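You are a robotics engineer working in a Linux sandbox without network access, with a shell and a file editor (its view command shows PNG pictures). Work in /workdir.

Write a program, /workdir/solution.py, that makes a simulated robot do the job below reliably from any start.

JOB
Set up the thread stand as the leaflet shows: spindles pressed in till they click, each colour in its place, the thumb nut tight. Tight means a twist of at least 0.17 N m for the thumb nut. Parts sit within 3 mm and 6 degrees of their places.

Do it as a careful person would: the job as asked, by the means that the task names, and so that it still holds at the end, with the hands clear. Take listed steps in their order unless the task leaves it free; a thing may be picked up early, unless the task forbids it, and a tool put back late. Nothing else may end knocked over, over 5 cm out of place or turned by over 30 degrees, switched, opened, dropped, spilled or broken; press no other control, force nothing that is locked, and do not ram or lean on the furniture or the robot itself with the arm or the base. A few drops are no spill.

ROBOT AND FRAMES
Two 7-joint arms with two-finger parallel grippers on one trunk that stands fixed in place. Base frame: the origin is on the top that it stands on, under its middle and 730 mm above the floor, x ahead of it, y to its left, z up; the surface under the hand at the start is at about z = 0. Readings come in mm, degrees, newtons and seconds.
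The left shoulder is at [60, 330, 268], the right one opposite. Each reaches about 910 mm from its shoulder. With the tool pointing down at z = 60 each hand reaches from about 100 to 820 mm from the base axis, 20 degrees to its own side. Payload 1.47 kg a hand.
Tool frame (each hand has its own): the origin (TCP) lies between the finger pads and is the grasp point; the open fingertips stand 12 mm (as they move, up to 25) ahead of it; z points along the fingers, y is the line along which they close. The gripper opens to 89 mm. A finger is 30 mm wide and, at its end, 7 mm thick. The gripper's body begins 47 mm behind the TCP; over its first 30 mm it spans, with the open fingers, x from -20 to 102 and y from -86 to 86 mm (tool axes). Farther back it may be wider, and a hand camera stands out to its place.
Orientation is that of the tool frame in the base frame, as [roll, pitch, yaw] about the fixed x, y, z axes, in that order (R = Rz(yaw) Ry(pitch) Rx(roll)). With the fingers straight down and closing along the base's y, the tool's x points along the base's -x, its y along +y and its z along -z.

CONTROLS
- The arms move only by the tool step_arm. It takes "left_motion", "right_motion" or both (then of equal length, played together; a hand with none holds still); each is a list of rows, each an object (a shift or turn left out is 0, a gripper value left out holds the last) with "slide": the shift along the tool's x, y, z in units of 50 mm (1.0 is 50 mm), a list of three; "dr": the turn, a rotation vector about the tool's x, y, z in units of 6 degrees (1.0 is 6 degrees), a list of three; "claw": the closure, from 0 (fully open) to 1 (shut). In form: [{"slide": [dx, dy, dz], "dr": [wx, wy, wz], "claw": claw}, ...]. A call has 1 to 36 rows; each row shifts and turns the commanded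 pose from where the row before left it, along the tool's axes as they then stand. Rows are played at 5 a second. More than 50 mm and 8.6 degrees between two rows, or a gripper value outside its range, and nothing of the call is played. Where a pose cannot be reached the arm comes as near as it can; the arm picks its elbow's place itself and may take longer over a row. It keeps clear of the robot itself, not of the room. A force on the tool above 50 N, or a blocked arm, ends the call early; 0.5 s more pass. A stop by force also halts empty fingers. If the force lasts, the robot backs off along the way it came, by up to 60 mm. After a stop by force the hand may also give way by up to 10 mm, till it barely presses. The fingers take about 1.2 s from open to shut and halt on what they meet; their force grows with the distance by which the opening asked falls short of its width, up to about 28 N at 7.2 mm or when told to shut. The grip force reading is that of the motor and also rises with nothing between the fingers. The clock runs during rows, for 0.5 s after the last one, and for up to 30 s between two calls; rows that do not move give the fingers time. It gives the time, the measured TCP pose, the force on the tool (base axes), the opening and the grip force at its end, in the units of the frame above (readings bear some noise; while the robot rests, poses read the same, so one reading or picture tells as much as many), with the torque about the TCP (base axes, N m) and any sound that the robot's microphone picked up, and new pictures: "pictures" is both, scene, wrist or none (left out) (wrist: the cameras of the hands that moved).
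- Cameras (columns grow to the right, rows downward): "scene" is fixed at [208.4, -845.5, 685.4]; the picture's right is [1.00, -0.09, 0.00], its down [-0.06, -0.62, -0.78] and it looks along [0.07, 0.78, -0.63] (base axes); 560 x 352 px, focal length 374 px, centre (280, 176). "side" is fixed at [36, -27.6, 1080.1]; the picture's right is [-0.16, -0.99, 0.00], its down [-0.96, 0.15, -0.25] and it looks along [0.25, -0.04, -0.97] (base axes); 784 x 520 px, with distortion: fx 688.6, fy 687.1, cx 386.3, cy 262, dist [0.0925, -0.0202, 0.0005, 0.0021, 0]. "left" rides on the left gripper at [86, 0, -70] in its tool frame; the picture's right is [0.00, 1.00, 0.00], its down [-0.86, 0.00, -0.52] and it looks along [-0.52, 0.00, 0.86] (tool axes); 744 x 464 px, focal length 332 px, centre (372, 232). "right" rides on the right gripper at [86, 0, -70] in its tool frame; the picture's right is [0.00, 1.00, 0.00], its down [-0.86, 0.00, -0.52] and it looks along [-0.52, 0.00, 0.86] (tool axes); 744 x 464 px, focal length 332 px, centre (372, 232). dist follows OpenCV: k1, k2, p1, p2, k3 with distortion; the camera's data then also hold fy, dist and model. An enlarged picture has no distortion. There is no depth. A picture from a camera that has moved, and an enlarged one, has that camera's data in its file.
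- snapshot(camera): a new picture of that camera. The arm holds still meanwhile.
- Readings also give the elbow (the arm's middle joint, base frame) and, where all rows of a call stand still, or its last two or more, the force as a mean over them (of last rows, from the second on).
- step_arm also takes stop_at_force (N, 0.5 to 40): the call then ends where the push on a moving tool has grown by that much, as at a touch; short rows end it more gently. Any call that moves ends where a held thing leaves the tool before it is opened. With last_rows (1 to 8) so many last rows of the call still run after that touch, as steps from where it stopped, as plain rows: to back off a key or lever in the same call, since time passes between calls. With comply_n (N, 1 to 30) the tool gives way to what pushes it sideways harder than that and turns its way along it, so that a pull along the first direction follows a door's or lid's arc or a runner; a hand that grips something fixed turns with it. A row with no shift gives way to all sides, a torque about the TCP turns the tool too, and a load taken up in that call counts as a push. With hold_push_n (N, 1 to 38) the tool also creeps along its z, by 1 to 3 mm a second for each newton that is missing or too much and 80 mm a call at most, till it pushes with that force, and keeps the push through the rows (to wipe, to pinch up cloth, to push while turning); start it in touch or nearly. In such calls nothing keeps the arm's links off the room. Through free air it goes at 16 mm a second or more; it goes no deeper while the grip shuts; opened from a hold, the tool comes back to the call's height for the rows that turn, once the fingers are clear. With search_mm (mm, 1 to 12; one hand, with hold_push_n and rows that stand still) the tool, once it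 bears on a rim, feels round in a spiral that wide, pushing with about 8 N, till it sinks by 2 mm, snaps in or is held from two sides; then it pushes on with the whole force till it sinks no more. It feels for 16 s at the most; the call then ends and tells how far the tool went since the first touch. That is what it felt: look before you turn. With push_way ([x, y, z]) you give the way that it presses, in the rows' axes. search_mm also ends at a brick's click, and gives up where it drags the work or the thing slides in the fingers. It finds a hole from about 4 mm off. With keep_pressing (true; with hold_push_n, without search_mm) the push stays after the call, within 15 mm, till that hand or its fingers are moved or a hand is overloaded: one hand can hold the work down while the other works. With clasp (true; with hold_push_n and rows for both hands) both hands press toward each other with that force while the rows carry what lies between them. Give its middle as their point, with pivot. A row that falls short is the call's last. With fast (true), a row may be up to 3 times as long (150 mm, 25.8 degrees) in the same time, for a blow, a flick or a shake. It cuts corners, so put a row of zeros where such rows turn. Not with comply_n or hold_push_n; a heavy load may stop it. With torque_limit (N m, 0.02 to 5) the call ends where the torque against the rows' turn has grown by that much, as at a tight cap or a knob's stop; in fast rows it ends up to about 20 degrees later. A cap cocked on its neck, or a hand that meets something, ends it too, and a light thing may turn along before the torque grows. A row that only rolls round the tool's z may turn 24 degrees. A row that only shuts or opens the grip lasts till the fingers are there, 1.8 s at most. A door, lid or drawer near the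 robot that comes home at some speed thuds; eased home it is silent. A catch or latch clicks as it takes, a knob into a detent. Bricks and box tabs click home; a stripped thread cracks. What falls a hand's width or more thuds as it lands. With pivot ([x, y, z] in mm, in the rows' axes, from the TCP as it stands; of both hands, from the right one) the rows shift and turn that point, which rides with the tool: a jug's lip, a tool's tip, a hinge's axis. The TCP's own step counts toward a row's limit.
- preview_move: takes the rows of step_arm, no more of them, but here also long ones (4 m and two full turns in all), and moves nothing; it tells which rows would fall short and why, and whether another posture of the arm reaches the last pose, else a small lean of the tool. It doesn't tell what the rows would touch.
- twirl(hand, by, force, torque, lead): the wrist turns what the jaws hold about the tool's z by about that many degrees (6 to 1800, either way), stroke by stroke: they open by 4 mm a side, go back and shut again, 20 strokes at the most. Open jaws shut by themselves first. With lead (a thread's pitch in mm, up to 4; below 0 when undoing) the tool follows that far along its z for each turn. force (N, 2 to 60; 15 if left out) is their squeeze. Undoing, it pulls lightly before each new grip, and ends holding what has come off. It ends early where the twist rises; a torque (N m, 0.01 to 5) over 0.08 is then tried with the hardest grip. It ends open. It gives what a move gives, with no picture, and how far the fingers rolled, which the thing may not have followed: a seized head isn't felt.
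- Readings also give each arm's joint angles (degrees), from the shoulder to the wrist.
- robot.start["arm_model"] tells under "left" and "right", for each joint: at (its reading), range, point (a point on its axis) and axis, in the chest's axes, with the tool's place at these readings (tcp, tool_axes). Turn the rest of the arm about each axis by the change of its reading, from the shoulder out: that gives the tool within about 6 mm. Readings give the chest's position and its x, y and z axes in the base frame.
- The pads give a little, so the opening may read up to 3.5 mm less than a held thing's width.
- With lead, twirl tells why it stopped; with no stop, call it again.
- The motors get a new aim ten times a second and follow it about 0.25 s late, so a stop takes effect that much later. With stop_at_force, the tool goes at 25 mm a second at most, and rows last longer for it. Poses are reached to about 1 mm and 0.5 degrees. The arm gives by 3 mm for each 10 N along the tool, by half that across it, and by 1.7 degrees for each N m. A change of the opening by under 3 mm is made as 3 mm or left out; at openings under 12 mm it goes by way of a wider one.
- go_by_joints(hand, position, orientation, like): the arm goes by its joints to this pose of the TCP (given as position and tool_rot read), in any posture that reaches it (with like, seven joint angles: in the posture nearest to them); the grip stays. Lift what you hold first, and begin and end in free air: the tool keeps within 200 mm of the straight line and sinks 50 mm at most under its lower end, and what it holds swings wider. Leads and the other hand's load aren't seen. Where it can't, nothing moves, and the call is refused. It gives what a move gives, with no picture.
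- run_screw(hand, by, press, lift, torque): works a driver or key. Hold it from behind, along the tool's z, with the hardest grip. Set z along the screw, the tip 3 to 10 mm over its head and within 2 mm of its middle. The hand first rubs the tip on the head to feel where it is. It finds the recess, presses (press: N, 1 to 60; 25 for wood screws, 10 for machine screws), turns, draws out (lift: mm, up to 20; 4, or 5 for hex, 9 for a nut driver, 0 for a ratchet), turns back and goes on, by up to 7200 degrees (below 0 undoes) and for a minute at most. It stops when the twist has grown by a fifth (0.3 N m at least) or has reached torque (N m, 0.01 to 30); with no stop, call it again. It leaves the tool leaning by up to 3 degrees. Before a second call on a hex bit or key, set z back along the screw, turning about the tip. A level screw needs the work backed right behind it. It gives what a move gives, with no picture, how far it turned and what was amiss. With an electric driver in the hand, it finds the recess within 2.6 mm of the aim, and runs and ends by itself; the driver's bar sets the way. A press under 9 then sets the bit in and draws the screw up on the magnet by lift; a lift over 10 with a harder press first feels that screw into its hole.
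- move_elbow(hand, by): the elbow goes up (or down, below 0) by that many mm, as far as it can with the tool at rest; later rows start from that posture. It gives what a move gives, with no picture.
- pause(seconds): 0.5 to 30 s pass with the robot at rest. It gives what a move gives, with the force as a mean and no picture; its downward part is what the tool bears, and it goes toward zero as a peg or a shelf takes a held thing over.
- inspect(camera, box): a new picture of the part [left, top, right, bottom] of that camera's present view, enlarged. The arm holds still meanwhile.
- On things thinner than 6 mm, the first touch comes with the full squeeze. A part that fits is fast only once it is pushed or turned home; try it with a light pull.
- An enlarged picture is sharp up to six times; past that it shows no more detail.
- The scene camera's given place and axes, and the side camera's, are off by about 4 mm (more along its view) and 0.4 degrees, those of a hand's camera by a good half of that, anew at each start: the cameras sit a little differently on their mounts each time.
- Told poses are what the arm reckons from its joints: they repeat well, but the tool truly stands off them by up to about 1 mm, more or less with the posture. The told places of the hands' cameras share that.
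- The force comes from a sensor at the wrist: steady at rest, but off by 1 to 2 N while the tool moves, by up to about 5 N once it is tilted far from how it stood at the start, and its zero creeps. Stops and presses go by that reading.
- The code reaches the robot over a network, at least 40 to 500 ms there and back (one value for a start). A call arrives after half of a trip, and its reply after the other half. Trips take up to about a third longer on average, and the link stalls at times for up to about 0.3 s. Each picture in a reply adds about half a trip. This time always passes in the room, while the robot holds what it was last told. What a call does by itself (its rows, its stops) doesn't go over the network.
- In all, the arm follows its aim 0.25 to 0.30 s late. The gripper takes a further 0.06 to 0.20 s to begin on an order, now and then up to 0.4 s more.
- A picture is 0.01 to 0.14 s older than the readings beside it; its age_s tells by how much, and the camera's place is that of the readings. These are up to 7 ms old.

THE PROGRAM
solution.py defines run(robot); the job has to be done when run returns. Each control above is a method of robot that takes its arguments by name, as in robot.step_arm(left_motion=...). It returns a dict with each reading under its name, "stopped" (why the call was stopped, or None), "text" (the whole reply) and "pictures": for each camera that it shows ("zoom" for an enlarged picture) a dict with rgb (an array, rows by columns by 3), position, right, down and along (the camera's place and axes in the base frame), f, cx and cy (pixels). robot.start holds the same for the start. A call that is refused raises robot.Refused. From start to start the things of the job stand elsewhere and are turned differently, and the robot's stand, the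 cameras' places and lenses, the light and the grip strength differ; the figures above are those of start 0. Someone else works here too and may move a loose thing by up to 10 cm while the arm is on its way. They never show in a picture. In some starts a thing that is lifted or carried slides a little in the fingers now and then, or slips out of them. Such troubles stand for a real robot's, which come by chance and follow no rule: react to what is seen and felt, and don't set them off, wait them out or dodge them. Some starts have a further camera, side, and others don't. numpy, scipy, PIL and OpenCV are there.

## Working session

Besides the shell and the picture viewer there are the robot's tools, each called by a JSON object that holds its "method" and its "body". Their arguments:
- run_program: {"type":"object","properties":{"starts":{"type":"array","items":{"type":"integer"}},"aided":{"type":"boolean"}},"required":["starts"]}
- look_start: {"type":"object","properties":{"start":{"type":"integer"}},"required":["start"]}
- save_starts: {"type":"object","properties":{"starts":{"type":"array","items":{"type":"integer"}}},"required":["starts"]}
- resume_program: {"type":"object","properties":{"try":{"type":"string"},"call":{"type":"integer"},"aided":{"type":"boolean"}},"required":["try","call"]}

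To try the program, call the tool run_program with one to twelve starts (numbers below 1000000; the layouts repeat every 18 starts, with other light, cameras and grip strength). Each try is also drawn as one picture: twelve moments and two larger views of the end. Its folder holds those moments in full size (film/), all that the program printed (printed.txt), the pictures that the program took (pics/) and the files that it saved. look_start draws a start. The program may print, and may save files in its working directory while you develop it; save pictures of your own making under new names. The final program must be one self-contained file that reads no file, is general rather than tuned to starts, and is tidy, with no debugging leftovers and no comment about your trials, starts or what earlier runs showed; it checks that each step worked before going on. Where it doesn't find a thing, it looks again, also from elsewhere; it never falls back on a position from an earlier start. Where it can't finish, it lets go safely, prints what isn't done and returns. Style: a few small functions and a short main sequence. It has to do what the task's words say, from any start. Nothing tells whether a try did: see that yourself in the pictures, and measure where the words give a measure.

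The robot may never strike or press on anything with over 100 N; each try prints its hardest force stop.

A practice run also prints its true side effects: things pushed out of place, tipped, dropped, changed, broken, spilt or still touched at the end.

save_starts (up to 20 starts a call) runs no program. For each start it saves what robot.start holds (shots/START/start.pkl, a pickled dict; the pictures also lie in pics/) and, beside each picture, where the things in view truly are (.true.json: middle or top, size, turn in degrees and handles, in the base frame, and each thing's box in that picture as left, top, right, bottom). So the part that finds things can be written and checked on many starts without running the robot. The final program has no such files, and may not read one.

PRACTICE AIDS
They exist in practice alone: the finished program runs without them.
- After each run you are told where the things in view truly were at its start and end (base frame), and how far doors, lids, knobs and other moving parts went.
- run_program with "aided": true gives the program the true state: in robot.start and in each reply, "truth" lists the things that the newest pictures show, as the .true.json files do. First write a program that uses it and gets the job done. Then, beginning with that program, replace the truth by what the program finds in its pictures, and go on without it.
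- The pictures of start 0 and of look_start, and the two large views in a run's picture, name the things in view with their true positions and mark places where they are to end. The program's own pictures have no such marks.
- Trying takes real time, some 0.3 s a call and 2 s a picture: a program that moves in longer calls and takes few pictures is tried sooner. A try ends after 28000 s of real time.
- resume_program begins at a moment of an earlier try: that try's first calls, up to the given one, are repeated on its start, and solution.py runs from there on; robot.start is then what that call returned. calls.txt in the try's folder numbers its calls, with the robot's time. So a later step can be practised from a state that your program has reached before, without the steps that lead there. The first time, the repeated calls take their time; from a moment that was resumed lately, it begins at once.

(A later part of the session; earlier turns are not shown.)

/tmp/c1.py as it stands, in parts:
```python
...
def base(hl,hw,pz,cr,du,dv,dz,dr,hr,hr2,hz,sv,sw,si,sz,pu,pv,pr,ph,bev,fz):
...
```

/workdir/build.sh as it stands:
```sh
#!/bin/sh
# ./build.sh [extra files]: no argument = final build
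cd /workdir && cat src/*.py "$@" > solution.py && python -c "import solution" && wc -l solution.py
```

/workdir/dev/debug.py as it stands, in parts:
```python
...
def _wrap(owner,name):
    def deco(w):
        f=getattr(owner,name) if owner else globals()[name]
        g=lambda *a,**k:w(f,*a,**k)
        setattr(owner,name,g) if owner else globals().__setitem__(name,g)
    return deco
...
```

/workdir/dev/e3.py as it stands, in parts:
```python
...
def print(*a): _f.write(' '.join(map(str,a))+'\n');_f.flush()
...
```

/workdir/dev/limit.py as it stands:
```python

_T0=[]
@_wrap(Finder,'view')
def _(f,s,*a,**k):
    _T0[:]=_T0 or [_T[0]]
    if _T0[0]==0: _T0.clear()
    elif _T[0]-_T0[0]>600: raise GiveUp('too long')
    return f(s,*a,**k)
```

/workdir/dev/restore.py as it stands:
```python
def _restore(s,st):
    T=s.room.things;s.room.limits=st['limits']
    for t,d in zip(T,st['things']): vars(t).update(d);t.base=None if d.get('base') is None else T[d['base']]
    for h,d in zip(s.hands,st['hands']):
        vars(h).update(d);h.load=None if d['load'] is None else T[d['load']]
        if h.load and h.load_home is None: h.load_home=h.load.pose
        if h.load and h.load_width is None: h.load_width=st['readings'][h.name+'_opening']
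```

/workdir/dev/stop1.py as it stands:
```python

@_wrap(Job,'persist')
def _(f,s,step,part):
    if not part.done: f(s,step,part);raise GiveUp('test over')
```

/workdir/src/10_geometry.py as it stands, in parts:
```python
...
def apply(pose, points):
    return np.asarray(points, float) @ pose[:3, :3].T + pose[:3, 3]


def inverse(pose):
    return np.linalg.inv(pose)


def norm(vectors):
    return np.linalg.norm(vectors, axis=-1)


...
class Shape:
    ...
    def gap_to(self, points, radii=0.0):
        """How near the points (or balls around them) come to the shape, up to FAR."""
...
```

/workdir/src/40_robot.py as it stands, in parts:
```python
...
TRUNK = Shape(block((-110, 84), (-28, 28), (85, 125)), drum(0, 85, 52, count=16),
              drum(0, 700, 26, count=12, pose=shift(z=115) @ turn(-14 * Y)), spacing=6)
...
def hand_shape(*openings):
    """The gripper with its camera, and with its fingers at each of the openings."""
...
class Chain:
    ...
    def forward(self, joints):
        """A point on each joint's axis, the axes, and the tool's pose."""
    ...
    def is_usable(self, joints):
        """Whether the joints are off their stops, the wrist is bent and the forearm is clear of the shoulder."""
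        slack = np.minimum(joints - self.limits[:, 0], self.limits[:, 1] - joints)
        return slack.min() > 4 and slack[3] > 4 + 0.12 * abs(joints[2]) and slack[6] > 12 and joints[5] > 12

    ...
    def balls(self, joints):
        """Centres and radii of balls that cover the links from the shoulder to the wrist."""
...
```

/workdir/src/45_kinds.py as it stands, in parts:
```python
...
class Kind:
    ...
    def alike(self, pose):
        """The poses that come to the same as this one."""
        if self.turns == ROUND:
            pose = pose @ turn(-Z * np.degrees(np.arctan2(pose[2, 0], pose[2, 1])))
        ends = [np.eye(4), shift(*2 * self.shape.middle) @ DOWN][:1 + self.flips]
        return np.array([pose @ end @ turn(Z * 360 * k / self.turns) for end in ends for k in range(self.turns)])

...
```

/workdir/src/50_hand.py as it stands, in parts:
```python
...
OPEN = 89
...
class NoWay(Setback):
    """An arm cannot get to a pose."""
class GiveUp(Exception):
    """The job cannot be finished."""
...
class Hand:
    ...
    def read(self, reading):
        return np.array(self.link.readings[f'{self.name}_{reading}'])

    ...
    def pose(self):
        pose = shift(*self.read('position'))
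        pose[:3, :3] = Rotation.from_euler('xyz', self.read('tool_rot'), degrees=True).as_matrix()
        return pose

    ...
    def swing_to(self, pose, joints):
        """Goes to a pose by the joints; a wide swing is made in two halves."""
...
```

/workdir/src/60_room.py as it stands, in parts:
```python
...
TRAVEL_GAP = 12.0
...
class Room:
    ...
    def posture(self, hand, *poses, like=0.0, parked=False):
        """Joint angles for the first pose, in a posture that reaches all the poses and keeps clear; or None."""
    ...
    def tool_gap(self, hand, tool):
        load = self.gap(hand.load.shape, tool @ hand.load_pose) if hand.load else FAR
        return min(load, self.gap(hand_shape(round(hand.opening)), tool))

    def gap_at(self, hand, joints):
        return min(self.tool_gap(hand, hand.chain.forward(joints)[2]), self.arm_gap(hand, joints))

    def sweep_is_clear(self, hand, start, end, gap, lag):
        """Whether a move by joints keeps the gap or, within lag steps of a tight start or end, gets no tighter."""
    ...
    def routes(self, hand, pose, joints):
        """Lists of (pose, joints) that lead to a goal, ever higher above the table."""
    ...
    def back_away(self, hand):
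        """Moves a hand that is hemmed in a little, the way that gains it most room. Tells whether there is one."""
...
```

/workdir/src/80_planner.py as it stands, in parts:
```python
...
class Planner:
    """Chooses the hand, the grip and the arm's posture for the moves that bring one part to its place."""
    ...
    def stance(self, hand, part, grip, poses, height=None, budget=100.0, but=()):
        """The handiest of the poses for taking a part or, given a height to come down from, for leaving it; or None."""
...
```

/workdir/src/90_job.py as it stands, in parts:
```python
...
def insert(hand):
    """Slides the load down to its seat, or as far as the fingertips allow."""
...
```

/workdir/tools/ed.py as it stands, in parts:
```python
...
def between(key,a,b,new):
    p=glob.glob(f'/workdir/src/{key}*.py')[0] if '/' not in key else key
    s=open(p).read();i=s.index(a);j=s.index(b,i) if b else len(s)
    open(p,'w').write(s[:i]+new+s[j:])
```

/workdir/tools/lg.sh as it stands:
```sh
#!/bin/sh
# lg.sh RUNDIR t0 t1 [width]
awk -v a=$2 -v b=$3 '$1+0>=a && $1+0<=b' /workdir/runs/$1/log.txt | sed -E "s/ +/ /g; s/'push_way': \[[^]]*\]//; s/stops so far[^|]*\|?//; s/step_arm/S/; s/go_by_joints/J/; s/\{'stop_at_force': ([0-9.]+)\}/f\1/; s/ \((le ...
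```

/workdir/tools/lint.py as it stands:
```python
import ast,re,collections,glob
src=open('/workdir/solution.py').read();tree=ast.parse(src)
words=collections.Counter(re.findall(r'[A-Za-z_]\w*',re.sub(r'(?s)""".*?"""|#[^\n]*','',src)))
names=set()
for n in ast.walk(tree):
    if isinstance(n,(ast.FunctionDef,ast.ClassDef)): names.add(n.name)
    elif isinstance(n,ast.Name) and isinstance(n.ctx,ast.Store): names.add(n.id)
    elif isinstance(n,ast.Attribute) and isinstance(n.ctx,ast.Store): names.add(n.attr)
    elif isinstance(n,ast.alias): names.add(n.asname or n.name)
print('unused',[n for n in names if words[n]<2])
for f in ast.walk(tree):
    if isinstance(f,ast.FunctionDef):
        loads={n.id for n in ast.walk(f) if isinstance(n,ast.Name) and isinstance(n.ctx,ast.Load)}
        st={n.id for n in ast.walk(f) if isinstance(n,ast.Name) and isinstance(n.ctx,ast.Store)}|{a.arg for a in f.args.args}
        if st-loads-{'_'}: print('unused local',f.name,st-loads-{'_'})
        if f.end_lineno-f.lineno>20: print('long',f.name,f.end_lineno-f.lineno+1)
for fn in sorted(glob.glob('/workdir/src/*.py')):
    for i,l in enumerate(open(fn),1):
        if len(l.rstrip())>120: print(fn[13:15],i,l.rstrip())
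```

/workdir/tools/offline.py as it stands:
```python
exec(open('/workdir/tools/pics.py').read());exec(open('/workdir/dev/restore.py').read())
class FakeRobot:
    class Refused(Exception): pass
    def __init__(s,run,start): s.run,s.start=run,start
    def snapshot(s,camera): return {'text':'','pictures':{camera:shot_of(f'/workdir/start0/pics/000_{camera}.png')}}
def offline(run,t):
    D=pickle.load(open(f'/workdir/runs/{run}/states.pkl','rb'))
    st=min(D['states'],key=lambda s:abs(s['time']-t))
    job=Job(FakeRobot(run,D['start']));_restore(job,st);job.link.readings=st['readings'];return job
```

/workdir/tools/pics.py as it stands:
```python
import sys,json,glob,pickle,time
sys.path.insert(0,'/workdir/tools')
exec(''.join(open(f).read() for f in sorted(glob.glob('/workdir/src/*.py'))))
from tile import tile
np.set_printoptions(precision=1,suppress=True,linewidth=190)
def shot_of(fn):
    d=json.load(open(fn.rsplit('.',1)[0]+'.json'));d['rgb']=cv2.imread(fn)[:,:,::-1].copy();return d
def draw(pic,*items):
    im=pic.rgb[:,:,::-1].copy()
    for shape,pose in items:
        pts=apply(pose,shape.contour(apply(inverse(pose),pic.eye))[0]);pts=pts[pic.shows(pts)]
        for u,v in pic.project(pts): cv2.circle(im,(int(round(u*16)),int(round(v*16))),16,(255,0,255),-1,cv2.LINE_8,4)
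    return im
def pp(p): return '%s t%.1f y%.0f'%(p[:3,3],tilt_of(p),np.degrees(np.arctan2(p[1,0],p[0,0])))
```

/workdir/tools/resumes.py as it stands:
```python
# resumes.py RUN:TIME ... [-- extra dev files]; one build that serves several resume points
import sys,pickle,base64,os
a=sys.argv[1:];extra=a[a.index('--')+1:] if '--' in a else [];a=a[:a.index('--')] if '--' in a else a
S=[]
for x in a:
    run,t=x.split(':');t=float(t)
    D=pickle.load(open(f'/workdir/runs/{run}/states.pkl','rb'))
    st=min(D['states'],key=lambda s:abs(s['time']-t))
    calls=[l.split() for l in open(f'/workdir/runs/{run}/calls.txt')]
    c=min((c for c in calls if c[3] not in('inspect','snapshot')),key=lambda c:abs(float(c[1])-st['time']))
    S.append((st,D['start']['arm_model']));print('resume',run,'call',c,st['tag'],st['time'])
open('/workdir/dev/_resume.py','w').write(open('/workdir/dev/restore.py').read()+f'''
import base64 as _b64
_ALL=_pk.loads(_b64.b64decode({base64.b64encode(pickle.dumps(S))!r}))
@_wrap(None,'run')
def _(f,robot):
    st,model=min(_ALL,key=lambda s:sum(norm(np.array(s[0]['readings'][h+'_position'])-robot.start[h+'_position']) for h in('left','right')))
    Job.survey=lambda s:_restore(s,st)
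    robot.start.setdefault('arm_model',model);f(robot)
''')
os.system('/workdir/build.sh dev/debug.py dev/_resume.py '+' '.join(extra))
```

```bash
cd /workdir && awk '$2>=704 && $2<=708' runs/031_start38/calls.txt | head -8; cat > /tmp/t2.py <<'E'
exec(open('/workdir/tools/offline.py').read())
job=offline('031_start99',2270.8);room=job.room;hand=job.hands[0];part=hand.load
print(hand.joints,pp(hand.pose),part.name,pp(job.stand.pose),pp(hand.park),hand.park_joints,room.limits)
for t in room.things: print(t.name,pp(t.pose),t.base and t.base.name)
pl=Planner(room,part);k=part.kind
s=pl.stance(hand,part,hand.grip,k.alike(part.place),k.entry)
print(pp(s.path[0]),s.joints,room.gap_at(hand,hand.joints),room.gap_at(hand,s.joints))
for route in room.routes(hand,s.path[0],s.joints):
    stops=[hand.joints]+[j for _,j in route]
    print([p[:3,3].round().tolist() for p,_ in route],[round(min(room.gap_at(hand,a+(b-a)*u) for u in np.linspace(0,1,15)),1) for a,b in zip(stops,stops[1:])])
E
python /tmp/t2.py | sed 's/np.float64//g'; tools/lg.sh 031_start97 835 870 200 | awk '!s[$0]++' | head -30
```

```text
351 704.9 s pause
352 705.1 s inspect
353 707.2 s step_arm
[  6.9 -56.2  45.9 166.4  40.5  66.1 -34.1] [212.5 147.4 129.7] t179.9 y-52 red cone [239.7 -96.1  -0.1] t0.0 y-19 [357.  371.6 380. ] t168.0 y8 [ -8.  -43.8   0.  131.8  -0.   80.1   0. ] [629.  474.8]
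leaflet [434.  -87.3  -0. ] t0.0 y-1 None
stand [239.7 -96.1  -0.1] t0.0 y-19 None
rack [281.7 183.6   0. ] t0.0 y2 None
tray [ 274.7 -360.7    0. ] t0.0 y-0 None
red bobbin [ 189.2 -128.8   19.9] t0.0 y-19 stand
blue bobbin [ 260.3 -152.6   19.9] t0.0 y-19 stand
left spindle [165.4 -81.8  19.9] t0.0 y-19 stand
middle spindle [ 236.5 -105.6   19.9] t0.0 y-19 stand
right spindle [ 307.6 -129.4   19.8] t0.0 y-19 stand
left cone holder [165.4 -81.8  31.9] t0.0 y-19 stand
middle cone holder [ 236.5 -105.6   31.9] t0.0 y-19 stand
right cone holder [ 307.6 -129.4   31.8] t0.0 y-19 stand
red cone [212.5 147.6  53.3] t0.1 y-52 None
yellow cone [ 180.8 -570.1    0. ] t0.0 y-60 None
blue cone [ 259.5 -245.4    6.8] t15.6 y179 None
mast [360.1 236.    8. ] t0.0 y2 rack
guide bar [ 370.7 -361.3   21.2] t1.3 y-90 None
thumb nut [325.4 235.9   8. ] t0.0 y180 None
[165.2 -82.  212.3] t179.8 y-77 [ 75.7  -7.3   0.  127.6  -0.2  59.8  -0.8] 23.30755905080166 15.998963237866718
[[165.0, -82.0, 212.0]] [(-0.5)]
[[212.0, 147.0, 217.0], [165.0, -82.0, 212.0]] [(16.7), (-20.5)]
[[165.0, -82.0, 217.0], [165.0, -82.0, 212.0]] [(-0.8), (16.0)]
[[212.0, 147.0, 217.0], [165.0, -82.0, 217.0], [165.0, -82.0, 212.0]] [(16.7), (-20.8), (16.0)]
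[[357.0, 372.0, 217.0], [165.0, -82.0, 212.0]] [(-0.0), (-13.2)]
[[212.0, 147.0, 217.0], [357.0, 372.0, 217.0], [165.0, -82.0, 212.0]] [(16.7), (3.0), (-13.2)]
[[357.0, 372.0, 217.0], [165.0, -82.0, 217.0], [165.0, -82.0, 212.0]] [(-0.0), (-13.5), (16.0)]
[[212.0, 147.0, 217.0], [357.0, 372.0, 217.0], [165.0, -82.0, 217.0], [165.0, -82.0, 212.0]] [(16.7), (3.0), (-13.5), (16.0)]
[[212.0, 147.0, 257.0], [165.0, -82.0, 212.0]] [(23.3), (-18.3)]
[[165.0, -82.0, 257.0], [165.0, -82.0, 212.0]] [(-3.1), (16.0)]
[[212.0, 147.0, 257.0], [165.0, -82.0, 257.0], [165.0, -82.0, 212.0]] [(23.3), (-20.9), (16.0)]
[[357.0, 372.0, 257.0], [165.0, -82.0, 212.0]] [(-3.3), (-15.1)]
[[212.0, 147.0, 257.0], [357.0, 372.0, 257.0], [165.0, -82.0, 212.0]] [(23.3), (7.1), (-15.1)]
[[357.0, 372.0, 257.0], [165.0, -82.0, 257.0], [165.0, -82.0, 212.0]] [(-3.3), (-17.2), (16.0)]
[[212.0, 147.0, 257.0], [357.0, 372.0, 257.0], [165.0, -82.0, 257.0], [165.0, -82.0, 212.0]] [(23.3), (7.1), (-17.2), (16.0)]
[[212.0, 147.0, 302.0], [165.0, -82.0, 212.0]] [(23.0), (-14.8)]
[[165.0, -82.0, 302.0], [165.0, -82.0, 212.0]] [(-4.3), (16.0)]
[[212.0, 147.0, 302.0], [165.0, -82.0, 302.0], [165.0, -82.0, 212.0]] [(23.0), (-18.2), (16.0)]
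[[357.0, 372.0, 302.0], [165.0, -82.0, 212.0]] [(-5.0), (-15.2)]
[[212.0, 147.0, 302.0], [357.0, 372.0, 302.0], [165.0, -82.0, 212.0]] [(23.0), (14.8), (-15.2)]
[[357.0, 372.0, 302.0], [165.0, -82.0, 302.0], [165.0, -82.0, 212.0]] [(-5.0), (-18.2), (16.0)]
[[212.0, 147.0, 302.0], [357.0, 372.0, 302.0], [165.0, -82.0, 302.0], [165.0, -82.0, 212.0]] [(23.0), (14.8), (-18.2), (16.0)]
[[212.0, 147.0, 362.0], [165.0, -82.0, 212.0]] [(23.0), (-8.4)]
[[165.0, -82.0, 362.0], [165.0, -82.0, 212.0]] [(-3.8), (16.0)]
[[212.0, 147.0, 362.0], [165.0, -82.0, 362.0], [165.0, -82.0, 212.0]] [(23.0), (-11.7), (16.0)]
[[357.0, 372.0, 362.0], [165.0, -82.0, 212.0]] [(9.9), (-12.9)]
[[212.0, 147.0, 362.0], [357.0, 372.0, 362.0], [165.0, -82.0, 212.0]] [(23.0), (14.8), (-12.9)]
[[357.0, 372.0, 362.0], [165.0, -82.0, 362.0], [165.0, -82.0, 212.0]] [(9.9), (-15.5), (16.0)]
[[212.0, 147.0, 362.0], [357.0, 372.0, 362.0], [165.0, -82.0, 362.0], [165.0, -82.0, 212.0]] [(23.0), (14.8), (-15.5), (16.0)]
[[165.0, -82.0, 432.0], [165.0, -82.0, 212.0]] [(0.2), (16.0)]
[[357.0, 372.0, 432.0], [165.0, -82.0, 212.0]] [(14.8), (-7.4)]
[[357.0, 372.0, 432.0], [165.0, -82.0, 432.0], [165.0, -82.0, 212.0]] [(14.8), (-6.9), (16.0)]
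 835.0 J left 0 [230.3 -62.6 122.8] F [-0.2 1. -1.2] T [-0.1, -0.06, -0.04] o 8.00 [ 141. 27. -55. 168. -155. 84. -159.] 
 836.2 fit 188 fit_near SPINDLE ag 0.79 [241.3 -83.4 47.4] t0.1 y134 moved [-0.5 0.1 -0. ] turned [-0. -0.2 -0. ] 0.3s
 836.2 fit 189 fit_near SPINDLE ag 0.80 [241.3 -83.3 47.6] t0.2 y134 moved [-0.7 0.4 0.2] turned [-0.2 -0.2 -0. ] 0.3s
 836.2 fit 190 fit_near SPINDLE ag 0.80 [241.3 -83.2 47.6] t0.2 y134 moved [-0.7 0.4 0.3] turned [-0.2 -0.2 -0.3] 0.4s
 836.2 fit 191 measure_hosts STAND ag 0.92 [234.4 -89.6 -0.1] t0.1 y134 moved [ 0. 0.9 -0. ] turned [0. 0. 0.1] 0.7s
 839.9 S left 2 [230.5 -62.4 115.7] F [-0.1 0.9 -1.1] T [-0.09, -0.05, -0.06] o 8.00 
 841.3 S left 3 f4 [230.9 -62.5 109.7] F [-0.3 1.1 -1.2] T [-0.11, -0.05, -0.04] o 8.00 
 844.1 S left 10 f3.5 [231. -61.9 100.1] F [-0.4 1.1 -1.1] T [-0.09, -0.05, -0.02] o 8.00 
 844.1 lower middle spindle (5, 1, 3.5) True [0.3 0. 5. ]
 844.1 lower middle spindle (12,) True [0.3 0. 5. ]
 846.4 S left 13 f4 [231.1 -62.5 96.6] F [-0.4 0.8 0.2] T [-0.14, -0.06, -0.03] o 8.00 stopped in row 7: FORCE
 846.4 lower middle spindle (-7,) False [-0.2 0.2 1.5]
 847.8 S left 1 [231.1 -62.5 96.5] F [-0.3 0.8 -0.9] T [-0.13, -0.07, -0.02] o 16.00 
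 849.2 S left 3 [230.5 -62.3 127.4] F [-0.3 0.9 -0.9] T [-0.13, -0.06, -0.03] o 16.00 
 850.4 fit 192 confirm SPINDLE ag 0.94 [242.5 -83.8 20.2] t0.2 y134 moved [ 1. -1.3 0.3] turned [ 0.2 0.1 -0. ] 0.3s
 850.4 fit 193 confirm SPINDLE ag 0.91 [242.2 -83.3 21.1] t0.1 y135 moved [ 0.6 -0.4 -0.2] turned [ 0.1 -0.1 0.4] 0.3s
 850.4 confirm middle spindle True [242.5 -83.8 20.2] t0.2 y134 err [ 0.5 -1. -0.8] tilt 0 offset [-1.5 0.1 0.3] t0.2 y1
 852.8 S left 1 [230.8 -62.1 127.3] F [-0.3 0.9 -1. ] T [-0.15, -0.07, -0.03] o 7.60 
 852.8 PRINT Trying again: the left hand has no free way to [242. -84. 161.].
 865.7 S left 1 [230.8 -62.1 127.3] F [-0.3 1. -0.9] T [-0.13, -0.06, -0.04] o 7.60 
 865.7 PRINT Trying again: the left hand has no free way to [242. -84. 161.].
```

```bash
cd /workdir && cat > /tmp/t3.py <<'E'
exec(open('/workdir/tools/offline.py').read())
job=offline('031_start99',2270.8);room=job.room;hand=job.hands[0];part=hand.load
pl=Planner(room,part);k=part.kind
s=pl.stance(hand,part,hand.grip,k.alike(part.place),k.entry)
other=room.other(hand);print(other.joints,pp(other.pose),pp(other.park))
def parts(joints):
    (c,r),(oc,orr)=hand.chain.balls(joints),other.chain.balls(other.joints)
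    tool,ot=hand.chain.forward(joints)[2],other.chain.forward(other.joints)[2];g=hand_shape(OPEN)
    reach=np.vstack([c+r[:,None],apply(tool,g.corners)])[:,:2].max(0)
    return tool[:3,3],np.array([*(room.limits-reach),(norm(c[:,None]-oc)-r[:,None]-orr).min(),g.gap_to(apply(inverse(tool),oc),orr),g.gap_to(apply(inverse(tool),c[:2]),r[:2]),TRUNK.gap_to(c,r),room.tool_gap(hand,tool)])
for a in (hand.park_joints,hand.joints):
  for u in np.linspace(0,1,9): print(*parts(a+(s.joints-a)*u))
  print()
E
python /tmp/t3.py
```

```text
[-33.7 -43.8  -0.9 131.7  -0.6  80.    0.6] [ 305.9 -503.   379.9] t168.0 y-35 [ 305.6 -502.3  380. ] t168.0 y-35
[357.  371.6 380. ] [177.5  14.8 319.3  30.   30.   30.   30. ]
[379.4 316.1 364.9] [153.4  16.8 347.2  30.   30.   30.   30. ]
[390.  254.2 348. ] [140.4  -2.9 369.5  30.   30.   30.   30. ]
[387.1 188.5 329.3] [144.6 -11.5 383.3  30.   30.   30.   30. ]
[369.9 122.2 309. ] [166.8  -8.9 338.8  30.   30.   30.   30. ]
[338.   58.7 287. ] [207.3   4.3 287.7  30.   30.   30.   30. ]
[292.2   1.4 263.5] [260.   26.9 231.7  30.   30.   30.   30. ]
[233.8 -46.5 238.6] [310.7  56.8 173.8  30.   30.   30.   30. ]
[165.2 -82.  212.3] [374.9  77.3 119.9  30.   30.   30.   16. ]

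[212.7 147.2 129.7] [337.3  23.5 274.6  30.   30.   30.   23.3]
[197.5 109.4 153.6] [349.5  25.6 248.5  30.   30.   30.   30. ]
[184.2  77.5 176.3] [357.2   9.4 227.9  30.   30.   30.   30. ]
[174.3  49.5 196. ] [363.    0.2 211.1  30.   30.   30.   30. ]
[168.   23.6 210.9] [366.5   1.6 195.8  30.   30.   30.   30. ]
[165.   -1.8 220.1] [368.1  12.9 180.1  30.   30.   30.   30. ]
[164.3 -27.6 223. ] [369.2  32.9 162.3  30.   30.   30.   27.7]
[164.7 -54.3 220.1] [371.   59.8 142.1  30.   30.   30.   23.6]
[165.2 -82.  212.3] [374.9  77.3 119.9  30.   30.   30.   16. ]
```

```bash
cd /workdir && python - <<'E'
import sys
sys.path.insert(0,'/workdir/tools'); from ed import *
between('60','    def travel(self','    def back_away(','''    def detours(self, hand, pose, joints):
        """Lists of (pose, joints) that lead to a goal by way of a random posture, ever farther off the direct way."""
        for spread in np.linspace(8, 40, 100):
            stop = np.random.normal((hand.joints + joints) / 2, spread)
            if hand.chain.is_usable(stop) and self.gap_at(hand, stop) >= 2 * TRAVEL_GAP:
                yield [(hand.chain.forward(stop)[2], stop), (pose, joints)]

    def try_routes(self, hand, pose, joints, routes):
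        """Takes the first route that keeps well clear or, failing that, just clear. Tells whether the hand arrived."""
        with suppress(NoWay):
            for gap, lag in ((TRAVEL_GAP, 2), (3, 2), (3, 9)):
                for route in routes(hand, pose, joints):
                    stops = [hand.joints] + [stop for _, stop in route]
                    if all(self.sweep_is_clear(hand, a, b, gap, lag) for a, b in zip(stops, stops[1:])):
                        for stop in route:
                            hand.swing_to(*stop)
                        return True
        return False

    def travel(self, hand, pose, joints=None):
        """Takes a hand through free air to a pose."""
        joints = self.posture(hand, pose) if joints is None else joints
        if joints is None:
            raise NoWay(f'the {hand.name} hand cannot reach {pose[:3, 3].round()}')
        while not any(self.try_routes(hand, pose, joints, routes) for routes in (self.routes, self.detours)):
            if not self.back_away(hand):
                raise NoWay(f'the {hand.name} hand has no free way to {pose[:3, 3].round()}')

''')
E
./build.sh && python tools/lint.py
cat > /tmp/t4.py <<'E'
exec(open('/workdir/tools/offline.py').read())
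job=offline('031_start99',2270.8);room=job.room;hand=job.hands[0];part=hand.load
pl=Planner(room,part);k=part.kind
s=pl.stance(hand,part,hand.grip,k.alike(part.place),k.entry)
hand.swing_to=lambda p,j:print('  ',pp(p),j)
for i in range(8):
    t=time.time();print(room.try_routes(hand,s.path[0],s.joints,room.detours),time.time()-t)
E
python /tmp/t4.py; grep -c "was refused" runs/0[12]*/log.txt runs/03*/log.txt | grep -v ":0"; grep -c "no free way" runs/02*/log.txt runs/03*/log.txt | grep -v ":0"
```

```text
1864 solution.py
unused ['run']
long fit_edges 25
long stance 24
   [182.6 -30.6 234.1] t171.5 y-67 [ 26.2 -30.5  38.7 139.9  26.   59.4 -17.4]
   [165.2 -82.  212.3] t179.8 y-77 [ 75.7  -7.3   0.  127.6  -0.2  59.8  -0.8]
True 0.2347860336303711
   [456.4 -67.5 384.3] t135.6 y-18 [ 27.5 -11.2  13.1 120.4  35.   33.1  -9.5]
   [165.2 -82.  212.3] t179.8 y-77 [ 75.7  -7.3   0.  127.6  -0.2  59.8  -0.8]
True 0.5852906703948975
   [140.  -27.  235.3] t163.0 y-69 [ 45.6 -17.8  20.1 132.8  23.1  71.8 -12.5]
   [165.2 -82.  212.3] t179.8 y-77 [ 75.7  -7.3   0.  127.6  -0.2  59.8  -0.8]
True 0.1812441349029541
   [288.   78.1 183.7] t174.2 y-52 [ 22.3 -22.2  21.1 144.6  15.3  59.5 -18.2]
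   [165.2 -82.  212.3] t179.8 y-77 [ 75.7  -7.3   0.  127.6  -0.2  59.8  -0.8]
True 0.310793399810791
   [184.4 -58.5 238.7] t163.7 y-110 [ 46.2 -22.3  29.5 138.2  -2.4  51.2 -34.1]
   [165.2 -82.  212.3] t179.8 y-77 [ 75.7  -7.3   0.  127.6  -0.2  59.8  -0.8]
True 0.15306425094604492
   [223.1  62.5 265.3] t158.8 y-46 [ 33.3 -18.6  13.6 127.9  15.9  88.3  -1.5]
   [165.2 -82.  212.3] t179.8 y-77 [ 75.7  -7.3   0.  127.6  -0.2  59.8  -0.8]
True 0.28372693061828613
   [169.8 -42.3 317.9] t155.8 y-49 [ 32.8 -20.8  22.3 123.5  32.1  81.1  -0.7]
   [165.2 -82.  212.3] t179.8 y-77 [ 75.7  -7.3   0.  127.6  -0.2  59.8  -0.8]
True 0.4490845203399658
   [310.7  45.8 210. ] t172.5 y-66 [ 31.3 -22.8  17.  143.5   6.6  51.2 -22.3]
   [165.2 -82.  212.3] t179.8 y-77 [ 75.7  -7.3   0.  127.6  -0.2  59.8  -0.8]
True 0.12701153755187988
runs/015_start45/log.txt:2
runs/015_start52/log.txt:4
runs/015_start53/log.txt:4
runs/019_start50/log.txt:4
runs/019_start70/log.txt:4
runs/020_start61/log.txt:1
runs/020_start70/log.txt:4
runs/020_start87/log.txt:12
runs/020_start88/log.txt:4
runs/022_start87/log.txt:1
runs/025_start97/log.txt:1
runs/031_start19/log.txt:1
runs/031_start38/log.txt:19
runs/031_start57/log.txt:1
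runs/031_start95/log.txt:6
runs/031_start96/log.txt:1
runs/031_start97/log.txt:2
runs/031_start98/log.txt:4
runs/020_start61/log.txt:1
runs/024_start97/log.txt:2
runs/025_start95/log.txt:20
runs/025_start97/log.txt:3
runs/031_start57/log.txt:2
runs/031_start95/log.txt:7
runs/031_start96/log.txt:2
runs/031_start97/log.txt:21
runs/031_start98/log.txt:4
runs/031_start99/log.txt:17
```

```bash
cd /workdir && python tools/resumes.py 031_start38:661.9 031_start98:1125 031_start76:2531 031_start98:2381 -- dev/stop1.py dev/limit.py
```

```text
1989 solution.py
resume 031_start38 call ['338', '661.9', 's', 'step_arm'] leave 661.9
resume 031_start98 call ['614', '1125.3', 's', 'pause'] seek 1125.3
resume 031_start76 call ['1154', '2531.0', 's', 'pause'] seek 2531.0
resume 031_start98 call ['1148', '2381.1', 's', 'go_by_joints'] leave 2381.1
```

{"method": "resume_program", "body": {"try": "031_start38", "call": 338, "aided": true}}

```text
start 38: the program ran to its end; ended at 716 s after 23 calls; force stops 0; side effects: none; picture: runs/035_start38/film.png
truly, at the start (base frame, mm): thread stand base middle [242.0, -98.0, 25.0], turned 172.0 degrees; cone holder middle [463.0, 261.0, 21.0], turned 38.0 degrees; red thread cone middle [200.0, -247.0, 45.0], turned 7.0 degrees; cone holder middle [253.0, 87.0, 25.0], turned 114.0 degrees; yellow thread cone middle [188.0, -322.0, 44.0], turned -97.0 degrees; cone holder middle [270.0, 246.0, 25.0], turned -108.0 degrees; blue thread cone middle [322.0, -264.0, 47.0], turned -97.0 degrees; red bobbin middle [256.0, -332.0, 14.0], turned 8.0 degrees; blue bobbin middle [210.0, -411.0, 14.0], turned -128.0 degrees; mast middle [400.0, 226.0, 107.0], turned -94.0 degrees; thread guide bar middle [411.0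, -354.0, 25.0], turned -97.0 degrees; spindle middle [306.0, 247.0, 58.0], turned -94.0 degrees; spindle middle [302.0, 183.0, 58.0], turned -94.0 degrees; spindle middle [297.0, 118.0, 58.0], turned -94.0 degrees; thumb nut middle [395.0, 139.0, 19.0], turned 85.0 degrees; leaflet middle [580.0, -85.0, 133.0], turned -90.0 degrees
truly, at the end (base frame, mm): thread stand base middle [242.0, -98.0, 25.0], turned 172.0 degrees; cone holder middle [463.0, 261.0, 21.0], turned 38.0 degrees; red thread cone middle [200.0, -247.0, 45.0], turned 7.0 degrees; cone holder middle [253.0, 87.0, 25.0], turned 114.0 degrees; yellow thread cone middle [188.0, -322.0, 44.0], turned -97.0 degrees; cone holder middle [270.0, 246.0, 25.0], turned -108.0 degrees; blue thread cone middle [322.0, -264.0, 47.0], turned -97.0 degrees; red bobbin middle [286.0, -57.0, 26.0], turned 52.0 degrees; blue bobbin middle [212.0, -47.0, 26.0], turned -85.0 degrees; mast middle [400.0, 226.0, 107.0], turned -94.0 degrees; thread guide bar middle [411.0, -354.0, 25.0], turned -97.0 degrees; spindle middle [306.0, 247.0, 58.0], turned -94.0 degrees; spindle middle [244.0, -89.0, 70.0], turned 141.0 degrees; spindle middle [318.0, -99.0, 70.0], turned 151.0 degrees; thumb nut middle [395.0, 139.0, 19.0], turned 85.0 degrees; parts board middle [327.0, -343.0, 10.0], turned -97.0 degrees
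solution.py:1156: UserWarning: Gimbal lock detected. Setting third angle to zero since it is not possible to uniquely determine all angles.
  while not any(self.try_routes(hand, pose, joints, routes) for routes in (self.routes, self.detours)):
```

```bash
cd /workdir && tools/lg.sh 035_start38 0 999 190 | tail -22; cat runs/035_start38/calls.txt | tail -12; python -c "import scipy;print(scipy.__version__)"
```

```text
 685.8 fit 3 fit_near SPINDLE ag 0.74 [245.2 -88.4 47.3] t0.5 y172 moved [-0.4 0.1 -0.3] turned [-0.2 -0.2 -0. ] 0.3s
 685.8 fit 4 measure_hosts STAND ag 0.91 [242.3 -98.2 -0.4] t0.1 y172 moved [-0.9 0.2 -0.1] turned [0. 0. 0.1] 0.5s
 688.8 S right 2 [231.7 -69.5 125.6] F [-0.6 0. -0.4] T [0.03, 0.02, 0.07] o 7.90 
 690.1 S right 3 f4 [231.9 -69.5 120. ] F [-0.6 0.1 -0.3] T [0.03, 0.02, 0.08] o 7.90 
 692.8 S right 10 f3.5 [231.9 -69.8 110.1] F [-0.6 0.3 0.1] T [0.09, 0.06, 0.04] o 7.90 
 692.8 lower middle spindle (5, 1, 3.5) True [0.1 0.2 4.8]
 692.8 lower middle spindle (12,) True [0.1 0.2 4.8]
 694.8 S right 12 f4 [232.2 -69.7 107.1] F [-0.7 0. 1.8] T [0.01, 0.03, 0.05] o 7.90 stopped in row 6: FORCE
 694.8 lower middle spindle (-7,) False [-0.3 0.1 1.8]
 696.7 S right 1 [232.2 -69.7 107.1] F [-0.7 0.3 0.3] T [0.04, 0.03, 0.08] o 15.60 
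 698.2 S right 4 [231.8 -70.1 152.3] F [-0.4 0.2 0.3] T [0.04, 0.04, 0.04] o 15.60 
 699.4 fit 5 confirm SPINDLE ag 0.94 [244.4 -88.7 19.8] t0.3 y172 moved [ 0.8 -0.7 0.2] turned [ 0.3 0.1 -0.4] 0.2s
 699.4 fit 6 confirm SPINDLE ag 0.93 [244. -88.2 21.2] t0.2 y173 moved [ 0.1 0.1 -0.2] turned [0.1 0. 0.3] 0.2s
 699.4 confirm middle spindle True [244.4 -88.7 19.8] t0.3 y172 err [ 0.4 -1. -1.2] tilt 0 offset [-0.8 0.4 0.2] t0.3 y6
 701.5 S right 1 [231.8 -70. 152. ] F [-0.4 0.3 0.4] T [0.05, 0.04, 0.03] o 0.00 
 705.9 J right 0 [ 333.1 -201. 258.7] F [-0.2 0.6 0.3] T [-0.01, 0.01, 0.0] o 0.00 [ 27. -10. 30. 133. -38. 97. -87.] 
 708.4 J right 0 [244.2 -89.6 160.7] F [-0.4 0.9 0.2] T [-0.1, -0.03, 0.0] o 0.00 [ 52. -29. 0. 156. 0. 53. -6.] 
 712.3 S right 19 f14 [244.2 -88.6 144.6] F [-0.9 0.2 1.1] T [-0.04, -0.04, 0.0] o 0.00 heard: snap | stopped in row 16: FORCE
 713.4 S right 2 [243.7 -89.2 171.8] F [-0.2 0.9 0.2] T [-0.11, -0.02, 0.0] o 0.00 
 713.4 PRINT Giving up: test over. Not fitted: right spindle, left cone holder, middle cone holder, right cone holder, red cone, yellow cone, blue cone, mast, guide bar, thumb nut.
 716.1 J right 0 [ 305.6 -502.2 379.8] F [0. 0.6 0.5] T [-0.08, 0.02, -0.02] o 0.00 [-35. -44. 0. 132. -0. 80. -0.] 
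 716.1 END cpu 18.72
349 692.8 s step_arm
350 694.8 s step_arm
351 696.7 s step_arm
352 698.2 s step_arm
353 699.4 s pause
354 699.6 s inspect
355 701.5 s step_arm
356 705.9 s go_by_joints
357 708.4 s go_by_joints
358 712.3 s step_arm
359 713.4 s step_arm
360 716.1 s go_by_joints
1.16.1
```

{"method": "resume_program", "body": {"try": "031_start98", "call": 614, "aided": true}}

```text
start 98: the program ran to its end; ended at 1244 s after 64 calls; force stops 0; side effects: none; picture: runs/036_start98/film.png
truly, at the start (base frame, mm): thread stand base middle [311.0, 24.0, 25.0], turned 3.0 degrees; cone holder middle [351.0, 375.0, 25.0], turned -7.0 degrees; red thread cone middle [311.0, -258.0, 47.0], turned -165.0 degrees; cone holder middle [267.0, 220.0, 25.0], turned 53.0 degrees; yellow thread cone middle [290.0, -359.0, 47.0], turned -60.0 degrees; cone holder middle [368.0, 171.0, 21.0], turned 91.0 degrees; blue thread cone middle [355.0, -183.0, 47.0], turned -76.0 degrees; red bobbin middle [222.0, -357.0, 14.0], turned -113.0 degrees; blue bobbin middle [246.0, -185.0, 14.0], turned 146.0 degrees; mast middle [405.0, 340.0, 107.0], turned -90.0 degrees; thread guide bar middle [425.0, -272.0, 25.0], turned -89.0 degrees; spindle middle [310.0, 355.0, 58.0], turned -90.0 degrees; spindle middle [310.0, 290.0, 58.0], turned -90.0 degrees; spindle middle [310.0, 225.0, 58.0], turned -90.0 degrees; thumb nut middle [366.0, 232.0, 19.0], turned 8.0 degrees; leaflet middle [580.0, 15.0, 133.0], turned -90.0 degrees
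truly, at the end (base frame, mm): thread stand base middle [311.0, 24.0, 25.0], turned 3.0 degrees; cone holder middle [321.0, 313.0, 22.0], turned -159.0 degrees; red thread cone middle [311.0, -258.0, 47.0], turned -165.0 degrees; cone holder middle [266.0, 220.0, 25.0], turned 52.0 degrees; yellow thread cone middle [290.0, -359.0, 47.0], turned -60.0 degrees; cone holder middle [375.0, 194.0, 25.0], turned 105.0 degrees; blue thread cone middle [355.0, -183.0, 47.0], turned -76.0 degrees; red bobbin middle [275.0, -25.0, 26.0], turned -64.0 degrees; blue bobbin middle [350.0, -21.0, 26.0], turned 168.0 degrees; mast middle [405.0, 340.0, 107.0], turned -90.0 degrees; thread guide bar middle [425.0, -272.0, 25.0], turned -89.0 degrees; spindle middle [342.0, 332.0, 12.0], turned 25.0 degrees; spindle middle [236.0, 11.0, 70.0], turned -81.0 degrees; spindle middle [354.0, 96.0, 4.0], turned 90.0 degrees; thumb nut middle [366.0, 232.0, 19.0], turned 8.0 degrees; parts board middle [325.0, 290.0, 21.0], turned -90.0 degrees
```

```bash
cd /workdir && cat > dev/stop2.py <<'E'

@_wrap(Job,'persist')
def _(f,s,step,part):
    if part.hint is not None or any(h.load is part for h in s.hands): f(s,step,part);raise GiveUp('test over')
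E
python tools/resumes.py 031_start98:1125 031_start76:2531 031_start98:2381 -- dev/stop2.py dev/limit.py
```

```text
1989 solution.py
resume 031_start98 call ['614', '1125.3', 's', 'pause'] seek 1125.3
resume 031_start76 call ['1154', '2531.0', 's', 'pause'] seek 2531.0
resume 031_start98 call ['1148', '2381.1', 's', 'go_by_joints'] leave 2381.1
```

{"method": "resume_program", "body": {"try": "031_start98", "call": 614, "aided": true}}

```text
start 98: the program ran to its end; ended at 1690 s after 155 calls; force stops 0; side effects: none; picture: runs/037_start98/film.png
truly, at the start (base frame, mm): thread stand base middle [311.0, 24.0, 25.0], turned 3.0 degrees; cone holder middle [351.0, 375.0, 25.0], turned -7.0 degrees; red thread cone middle [311.0, -258.0, 47.0], turned -165.0 degrees; cone holder middle [267.0, 220.0, 25.0], turned 53.0 degrees; yellow thread cone middle [290.0, -359.0, 47.0], turned -60.0 degrees; cone holder middle [368.0, 171.0, 21.0], turned 91.0 degrees; blue thread cone middle [355.0, -183.0, 47.0], turned -76.0 degrees; red bobbin middle [222.0, -357.0, 14.0], turned -113.0 degrees; blue bobbin middle [246.0, -185.0, 14.0], turned 146.0 degrees; mast middle [405.0, 340.0, 107.0], turned -90.0 degrees; thread guide bar middle [425.0, -272.0, 25.0], turned -89.0 degrees; spindle middle [310.0, 355.0, 58.0], turned -90.0 degrees; spindle middle [310.0, 290.0, 58.0], turned -90.0 degrees; spindle middle [310.0, 225.0, 58.0], turned -90.0 degrees; thumb nut middle [366.0, 232.0, 19.0], turned 8.0 degrees; leaflet middle [580.0, 15.0, 133.0], turned -90.0 degrees
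truly, at the end (base frame, mm): thread stand base middle [311.0, 24.0, 25.0], turned 3.0 degrees; cone holder middle [331.0, 603.0, 14.0], turned 113.0 degrees; red thread cone middle [311.0, -258.0, 47.0], turned -165.0 degrees; cone holder middle [266.0, 220.0, 25.0], turned 52.0 degrees; yellow thread cone middle [290.0, -359.0, 47.0], turned -60.0 degrees; cone holder middle [375.0, 194.0, 25.0], turned 105.0 degrees; blue thread cone middle [355.0, -183.0, 47.0], turned -76.0 degrees; red bobbin middle [275.0, -25.0, 26.0], turned -64.0 degrees; blue bobbin middle [350.0, -21.0, 26.0], turned 168.0 degrees; mast middle [405.0, 340.0, 107.0], turned -90.0 degrees; thread guide bar middle [425.0, -272.0, 25.0], turned -89.0 degrees; spindle middle [342.0, 332.0, 12.0], turned 25.0 degrees; spindle middle [293.0, 108.0, 4.0], turned -91.0 degrees; spindle middle [354.0, 96.0, 4.0], turned 90.0 degrees; thumb nut middle [366.0, 232.0, 19.0], turned 8.0 degrees; parts board middle [325.0, 290.0, 21.0], turned -90.0 degrees
```

```bash
cd /workdir && tools/lg.sh 037_start98 0 9999 180 | grep -v " fit " | head -70
```

```text
1126.7 J left 0 [464.4 303.6 144.2] F [-1. 1. -0.4] T [-0.13, -0.09, 0.07] o 88.70 [ 4. 18. 0. 108. 0. 85. 0.] 
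1127.9 confirm left cone holder True [310. 324.8 24.9] t98.3 y47 err [1.1 0.2 0.5] tilt 99
1127.9 PLAN left cone holder place [310. 324.8 24.9] t98.3 y47 0.4s NONE
1127.9 PLAN left cone holder rest [310. 324.8 24.9] t98.3 y47 1.4s NONE
1127.9 PLAN left cone holder rest [310. 324.8 24.9] t98.3 y47 1.5s NONE
1127.9 PLAN left cone holder rest [310. 324.8 24.9] t98.3 y47 0.7s NONE
1127.9 PLAN left cone holder rest [310. 324.8 24.9] t98.3 y47 0.3s left pitch 180 [ -8. -17. 18.4] w 34 costs 0.40 1.72 [ 30. -27. 0. 171. -46. 46. 110.]
1135.0 S left 1 [464.4 303.4 144.1] F [-0.8 0.8 0.2] T [-0.1, -0.1, 0.05] o 41.50 
1136.9 J left 0 [464.1 303.6 235. ] F [-0.5 0.8 0.2] T [-0.11, -0.07, 0.05] o 41.50 [ 4. 13. 0. 99. -0. 98. 0.] 
1139.5 J left 0 [309.9 287.7 234. ] F [0.4 1.4 0.4] T [-0.21, 0.1, -0.03] o 41.50 [ 37. -48. 0. 158. -32. 76. 91.] 
1141.0 J left 0 [310.6 287.5 83.8] F [-0.1 1.6 -0.1] T [-0.2, 0.01, -0.07] o 41.50 [ 30. -27. 0. 171. -46. 46. 110.] 
1142.2 confirm left cone holder True [308.4 325.3 25. ] t98.8 y61 err [-0.6 0.6 0.4] tilt 99
1144.3 S left 1 [312.3 294.6 71.4] F [0.1 1.4 0.4] T [-0.19, 0.05, -0.05] o 41.50 
1146.8 S left 9 f5 [321.1 310.2 42. ] F [0.1 1.3 0.3] T [-0.19, 0.04, -0.05] o 41.50 
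1148.3 S left 1 [321.1 310.1 42.1] F [0.1 1.2 0.7] T [-0.19, 0.07, -0.03] o 34.10 
1150.2 S left 6 [320.4 309.7 87.4] F [ 0.1 1.5 -0.3] T [-0.18, 0.03, -0.06] o 34.10 
1152.0 J left 0 [320.6 309.2 132.4] F [0.2 1.6 0.1] T [-0.22, 0.06, -0.07] o 34.10 [ 27. -38. 0. 170. -40. 54. 96.] 
1154.7 J left 0 [337.2 454.2 132.3] F [-0.2 1.4 0.3] T [-0.21, -0.03, 0.0] o 34.10 [-24. -25. 0. 158. -0. 47. 6.] 
1155.8 J left 0 [337.3 453.9 75.4] F [-0.6 1.1 0. ] T [-0.17, -0.09, 0.01] o 34.10 [-24. -15. 0. 162. -0. 34. 6.] 
1160.3 S left 20 f4 [337.7 454.4 43. ] F [-0.1 1.9 0.7] T [-0.26, -0.08, 0.0] o 34.10 stopped in row 19: FORCE
1161.4 S left 1 [337.6 454.3 42.9] F [-0.5 1.9 0. ] T [-0.28, -0.07, 0.01] o 41.50 
1163.1 S left 5 [337.4 454.2 92.5] F [-0.1 1.4 0.4] T [-0.21, -0.02, 0.0] o 41.50 
1164.3 confirm left cone holder False ERR [-1.5 0.2 10.7] tilt 99
1164.3 PRINT Trying again: the left cone holder is not where it was left.
1166.2 J left 0 [389.8 476.6 203.2] F [-0.1 1.4 0.3] T [-0.2, -0.02, 0.01] o 41.50 [-24. -19. 0. 141. 0. 59. 0.] 
1167.9 S left 1 [389.8 476.6 202.8] F [-0.3 1.4 0.3] T [-0.2, -0.04, 0.0] o 88.70 
1169.1 confirm left cone holder False ERR [-1.5 0.2 10.7] tilt 99
1173.0 J left 0 [337.4 435.3 213.4] F [-0.7 1.2 -0.4] T [-0.13, -0.06, -0.02] o 88.70 [ -4. -28. 0. 147. -25. 72. 120.] 
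1174.1 confirm left cone holder False ERR [-1.5 0.2 10.7] tilt 99
1175.8 J left 0 [336.9 435.3 218.6] F [-0.6 1.2 -0.2] T [-0.15, -0.05, -0.01] o 88.70 [ -3. -28. 0. 146. -25. 73. 120.] 
1178.6 J left 0 [342.5 410.2 204.6] F [-0.7 1.3 0.3] T [-0.19, -0.1, 0.0] o 88.70 [ -8. -30. 1. 148. -12. 67. 21.] 
1181.4 J left 0 [357.2 391. 202.2] F [-0.2 1.1 0.3] T [-0.16, -0.04, 0.0] o 88.70 [-12. -32. 0. 150. 0. 62. -78.] 
1182.6 confirm left cone holder False ERR [-1.5 0.2 10.7] tilt 99
1185.7 J left 0 [389.6 477. 185.6] F [-0.5 1.5 0.2] T [-0.22, -0.07, 0.01] o 88.70 [-24. -18. 0. 143. 0. 56. 0.] 
1186.8 search left cone holder [330.5 450.2 8. ] 1.4s 0.89 [324.1 464.2 21. ] t98.0 y34
1194.4 J left 0 [358.1 390.3 192.7] F [-0.3 1. 0.1] T [-0.15, -0.04, 0.0] o 88.70 [-12. -31. 0. 152. 0. 60. -78.] 
1198.6 J left 0 [332.2 456.3 208.1] F [0.1 1.1 0.6] T [-0.16, 0.02, -0.02] o 88.70 [-25. -44. 0. 160. 0. 52. -0.] 
1201.8 J left 0 [339. 434.9 202.8] F [-0.6 1. -0.4] T [-0.11, -0.05, -0.02] o 88.70 [ -4. -27. 0. 148. -25. 70. 121.] 
1206.5 J left 0 [391.2 476.1 192.4] F [-0.3 1.2 0.8] T [-0.18, -0.05, 0.0] o 88.70 [-24. -18. 0. 142. 0. 57. 0.] 
1207.6 verify left cone holder True [322.8 464.1 16.9] t97.6 y29 err [-1. -0.7 0.7] tilt 99
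1207.6 PLAN left cone holder place [322.8 464.1 16.9] t97.6 y29 0.1s NONE
1207.6 PLAN left cone holder rest [322.8 464.1 16.9] t97.6 y29 3.4s NONE
1207.6 PLAN left cone holder rest [322.8 464.1 16.9] t97.6 y29 0.1s left pitch -90 [26. -0. 16.7] w 31 costs 0.38 0.68 [-17. -16. 0. 161. -12. 37. 112.]
1215.5 S left 1 [391.1 476. 192.4] F [-0.4 1.3 0.5] T [-0.2, -0.06, 0.01] o 38.80 
1218.6 J left 0 [340.1 433.7 197.1] F [-0.5 0.9 0.4] T [-0.15, -0.08, 0.0] o 38.80 [-15. -31. 0. 151. -8. 63. 108.] 
1220.0 J left 0 [339.8 434.2 79.6] F [-0.8 1.1 0. ] T [-0.15, -0.11, 0.0] o 38.80 [-17. -16. 0. 161. -12. 37. 112.] 
1221.2 confirm left cone holder True [322.9 464.6 17. ] t98.7 y-57 err [-1.1 -0.2 0.4] tilt 99
1223.0 S left 1 [339.2 435.4 64. ] F [-0.6 1. 0.1] T [-0.14, -0.08, 0.01] o 38.80 
1225.5 S left 9 f5 [336. 439.6 29.8] F [-0.6 1.3 0.3] T [-0.21, -0.08, 0.01] o 38.80 
1227.1 S left 1 [336.1 439.6 29.9] F [-0.9 1.4 0.7] T [-0.19, -0.11, 0.0] o 31.30 
1229.0 S left 6 [336.3 439.6 74.7] F [-0.6 0.9 -0.1] T [-0.13, -0.07, 0.0] o 31.30 
1232.5 J left 0 [336.2 445.7 94.3] F [-0.1 1.1 0.2] T [-0.17, -0.01, -0.01] o 0.00 [-25. -35. 0. 169. 0. 33. -0.] stopped: the held thing left the tool
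1234.2 S left 1 [335.9 445.3 93.9] F [-0.3 1.2 0.1] T [-0.18, -0.03, -0.01] o 41.90 
1237.7 S left 3 f10 [335.7 445.2 164. ] F [-0.3 1.4 0. ] T [-0.21, -0.03, 0.0] o 41.90 
1237.7 PRINT Trying again: the left cone holder slipped out of the fingers.
1240.1 J left 0 [390.4 476.6 192.8] F [-0.3 1.2 0.4] T [-0.18, -0.05, 0.02] o 41.90 [-24. -19. 0. 142. 0. 57. 0.] 
1241.8 S left 1 [390.3 476.4 192.7] F [-0.4 1.2 0.4] T [-0.17, -0.07, 0.02] o 88.70 
1242.9 confirm left cone holder False ERR [ -0.1 -153.2 0.4] tilt 99
1247.0 J left 0 [337.6 435. 203.2] F [-0.4 1.2 0.2] T [-0.18, -0.02, 0.0] o 88.70 [ -4. -27. 0. 148. -25. 70. 121.] 
1248.2 confirm left cone holder False ERR [ -0.1 -153.2 0.4] tilt 99
1252.3 J left 0 [332.2 456.8 208.3] F [0.1 1.5 0.4] T [-0.21, 0.02, -0.03] o 88.70 [-25. -44. 0. 160. 0. 52. -0.] 
1254.7 J left 0 [357.2 390.7 192.5] F [-0.2 1.1 0.6] T [-0.17, -0.04, 0.0] o 88.70 [-12. -31. 0. 152. 0. 60. -78.] 
1255.8 confirm left cone holder False ERR [ -0.1 -153.2 0.4] tilt 99
1259.0 J left 0 [321.5 450.8 196.4] F [0.2 1.7 0.4] T [-0.23, 0.05, -0.09] o 88.70 [-25. -61. 0. 175. -0. 41. 0.] 
1260.1 search left cone holder [336.7 457.4 8. ] 1.7s 0.85 [350.2 604.7 21. ] t98.0 y-79
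1268.2 J left 0 [434.7 500.5 136.1] F [-1.1 1.2 0.4] T [-0.19, -0.14, 0.02] o 88.70 [-12. 8. 0. 124. -27. 68. -42.] 
1278.7 J left 0 [486.6 444.4 330.4] F [-0.8 0.9 0.3] T [-0.14, -0.08, -0.04] o 88.70 [-10. 0. 9. 102. -25. 91. 38.] 
1281.5 J left 0 [424. 511.2 282.4] F [-1. 0.8 -0.2] T [-0.07, -0.05, -0.02] o 88.70 [ -5. 8. 0. 106. -36. 101. 135.] 
1286.3 J left 0 [287.6 480.8 282.1] F [0.4 1.5 0.5] T [-0.21, 0.1, -0.02] o 88.70 [ 3. -71. 0. 170. -51. 71. 86.] 
1287.5 verify left cone holder False ERR [ -0.1 -153.2 0.4] tilt 99
```

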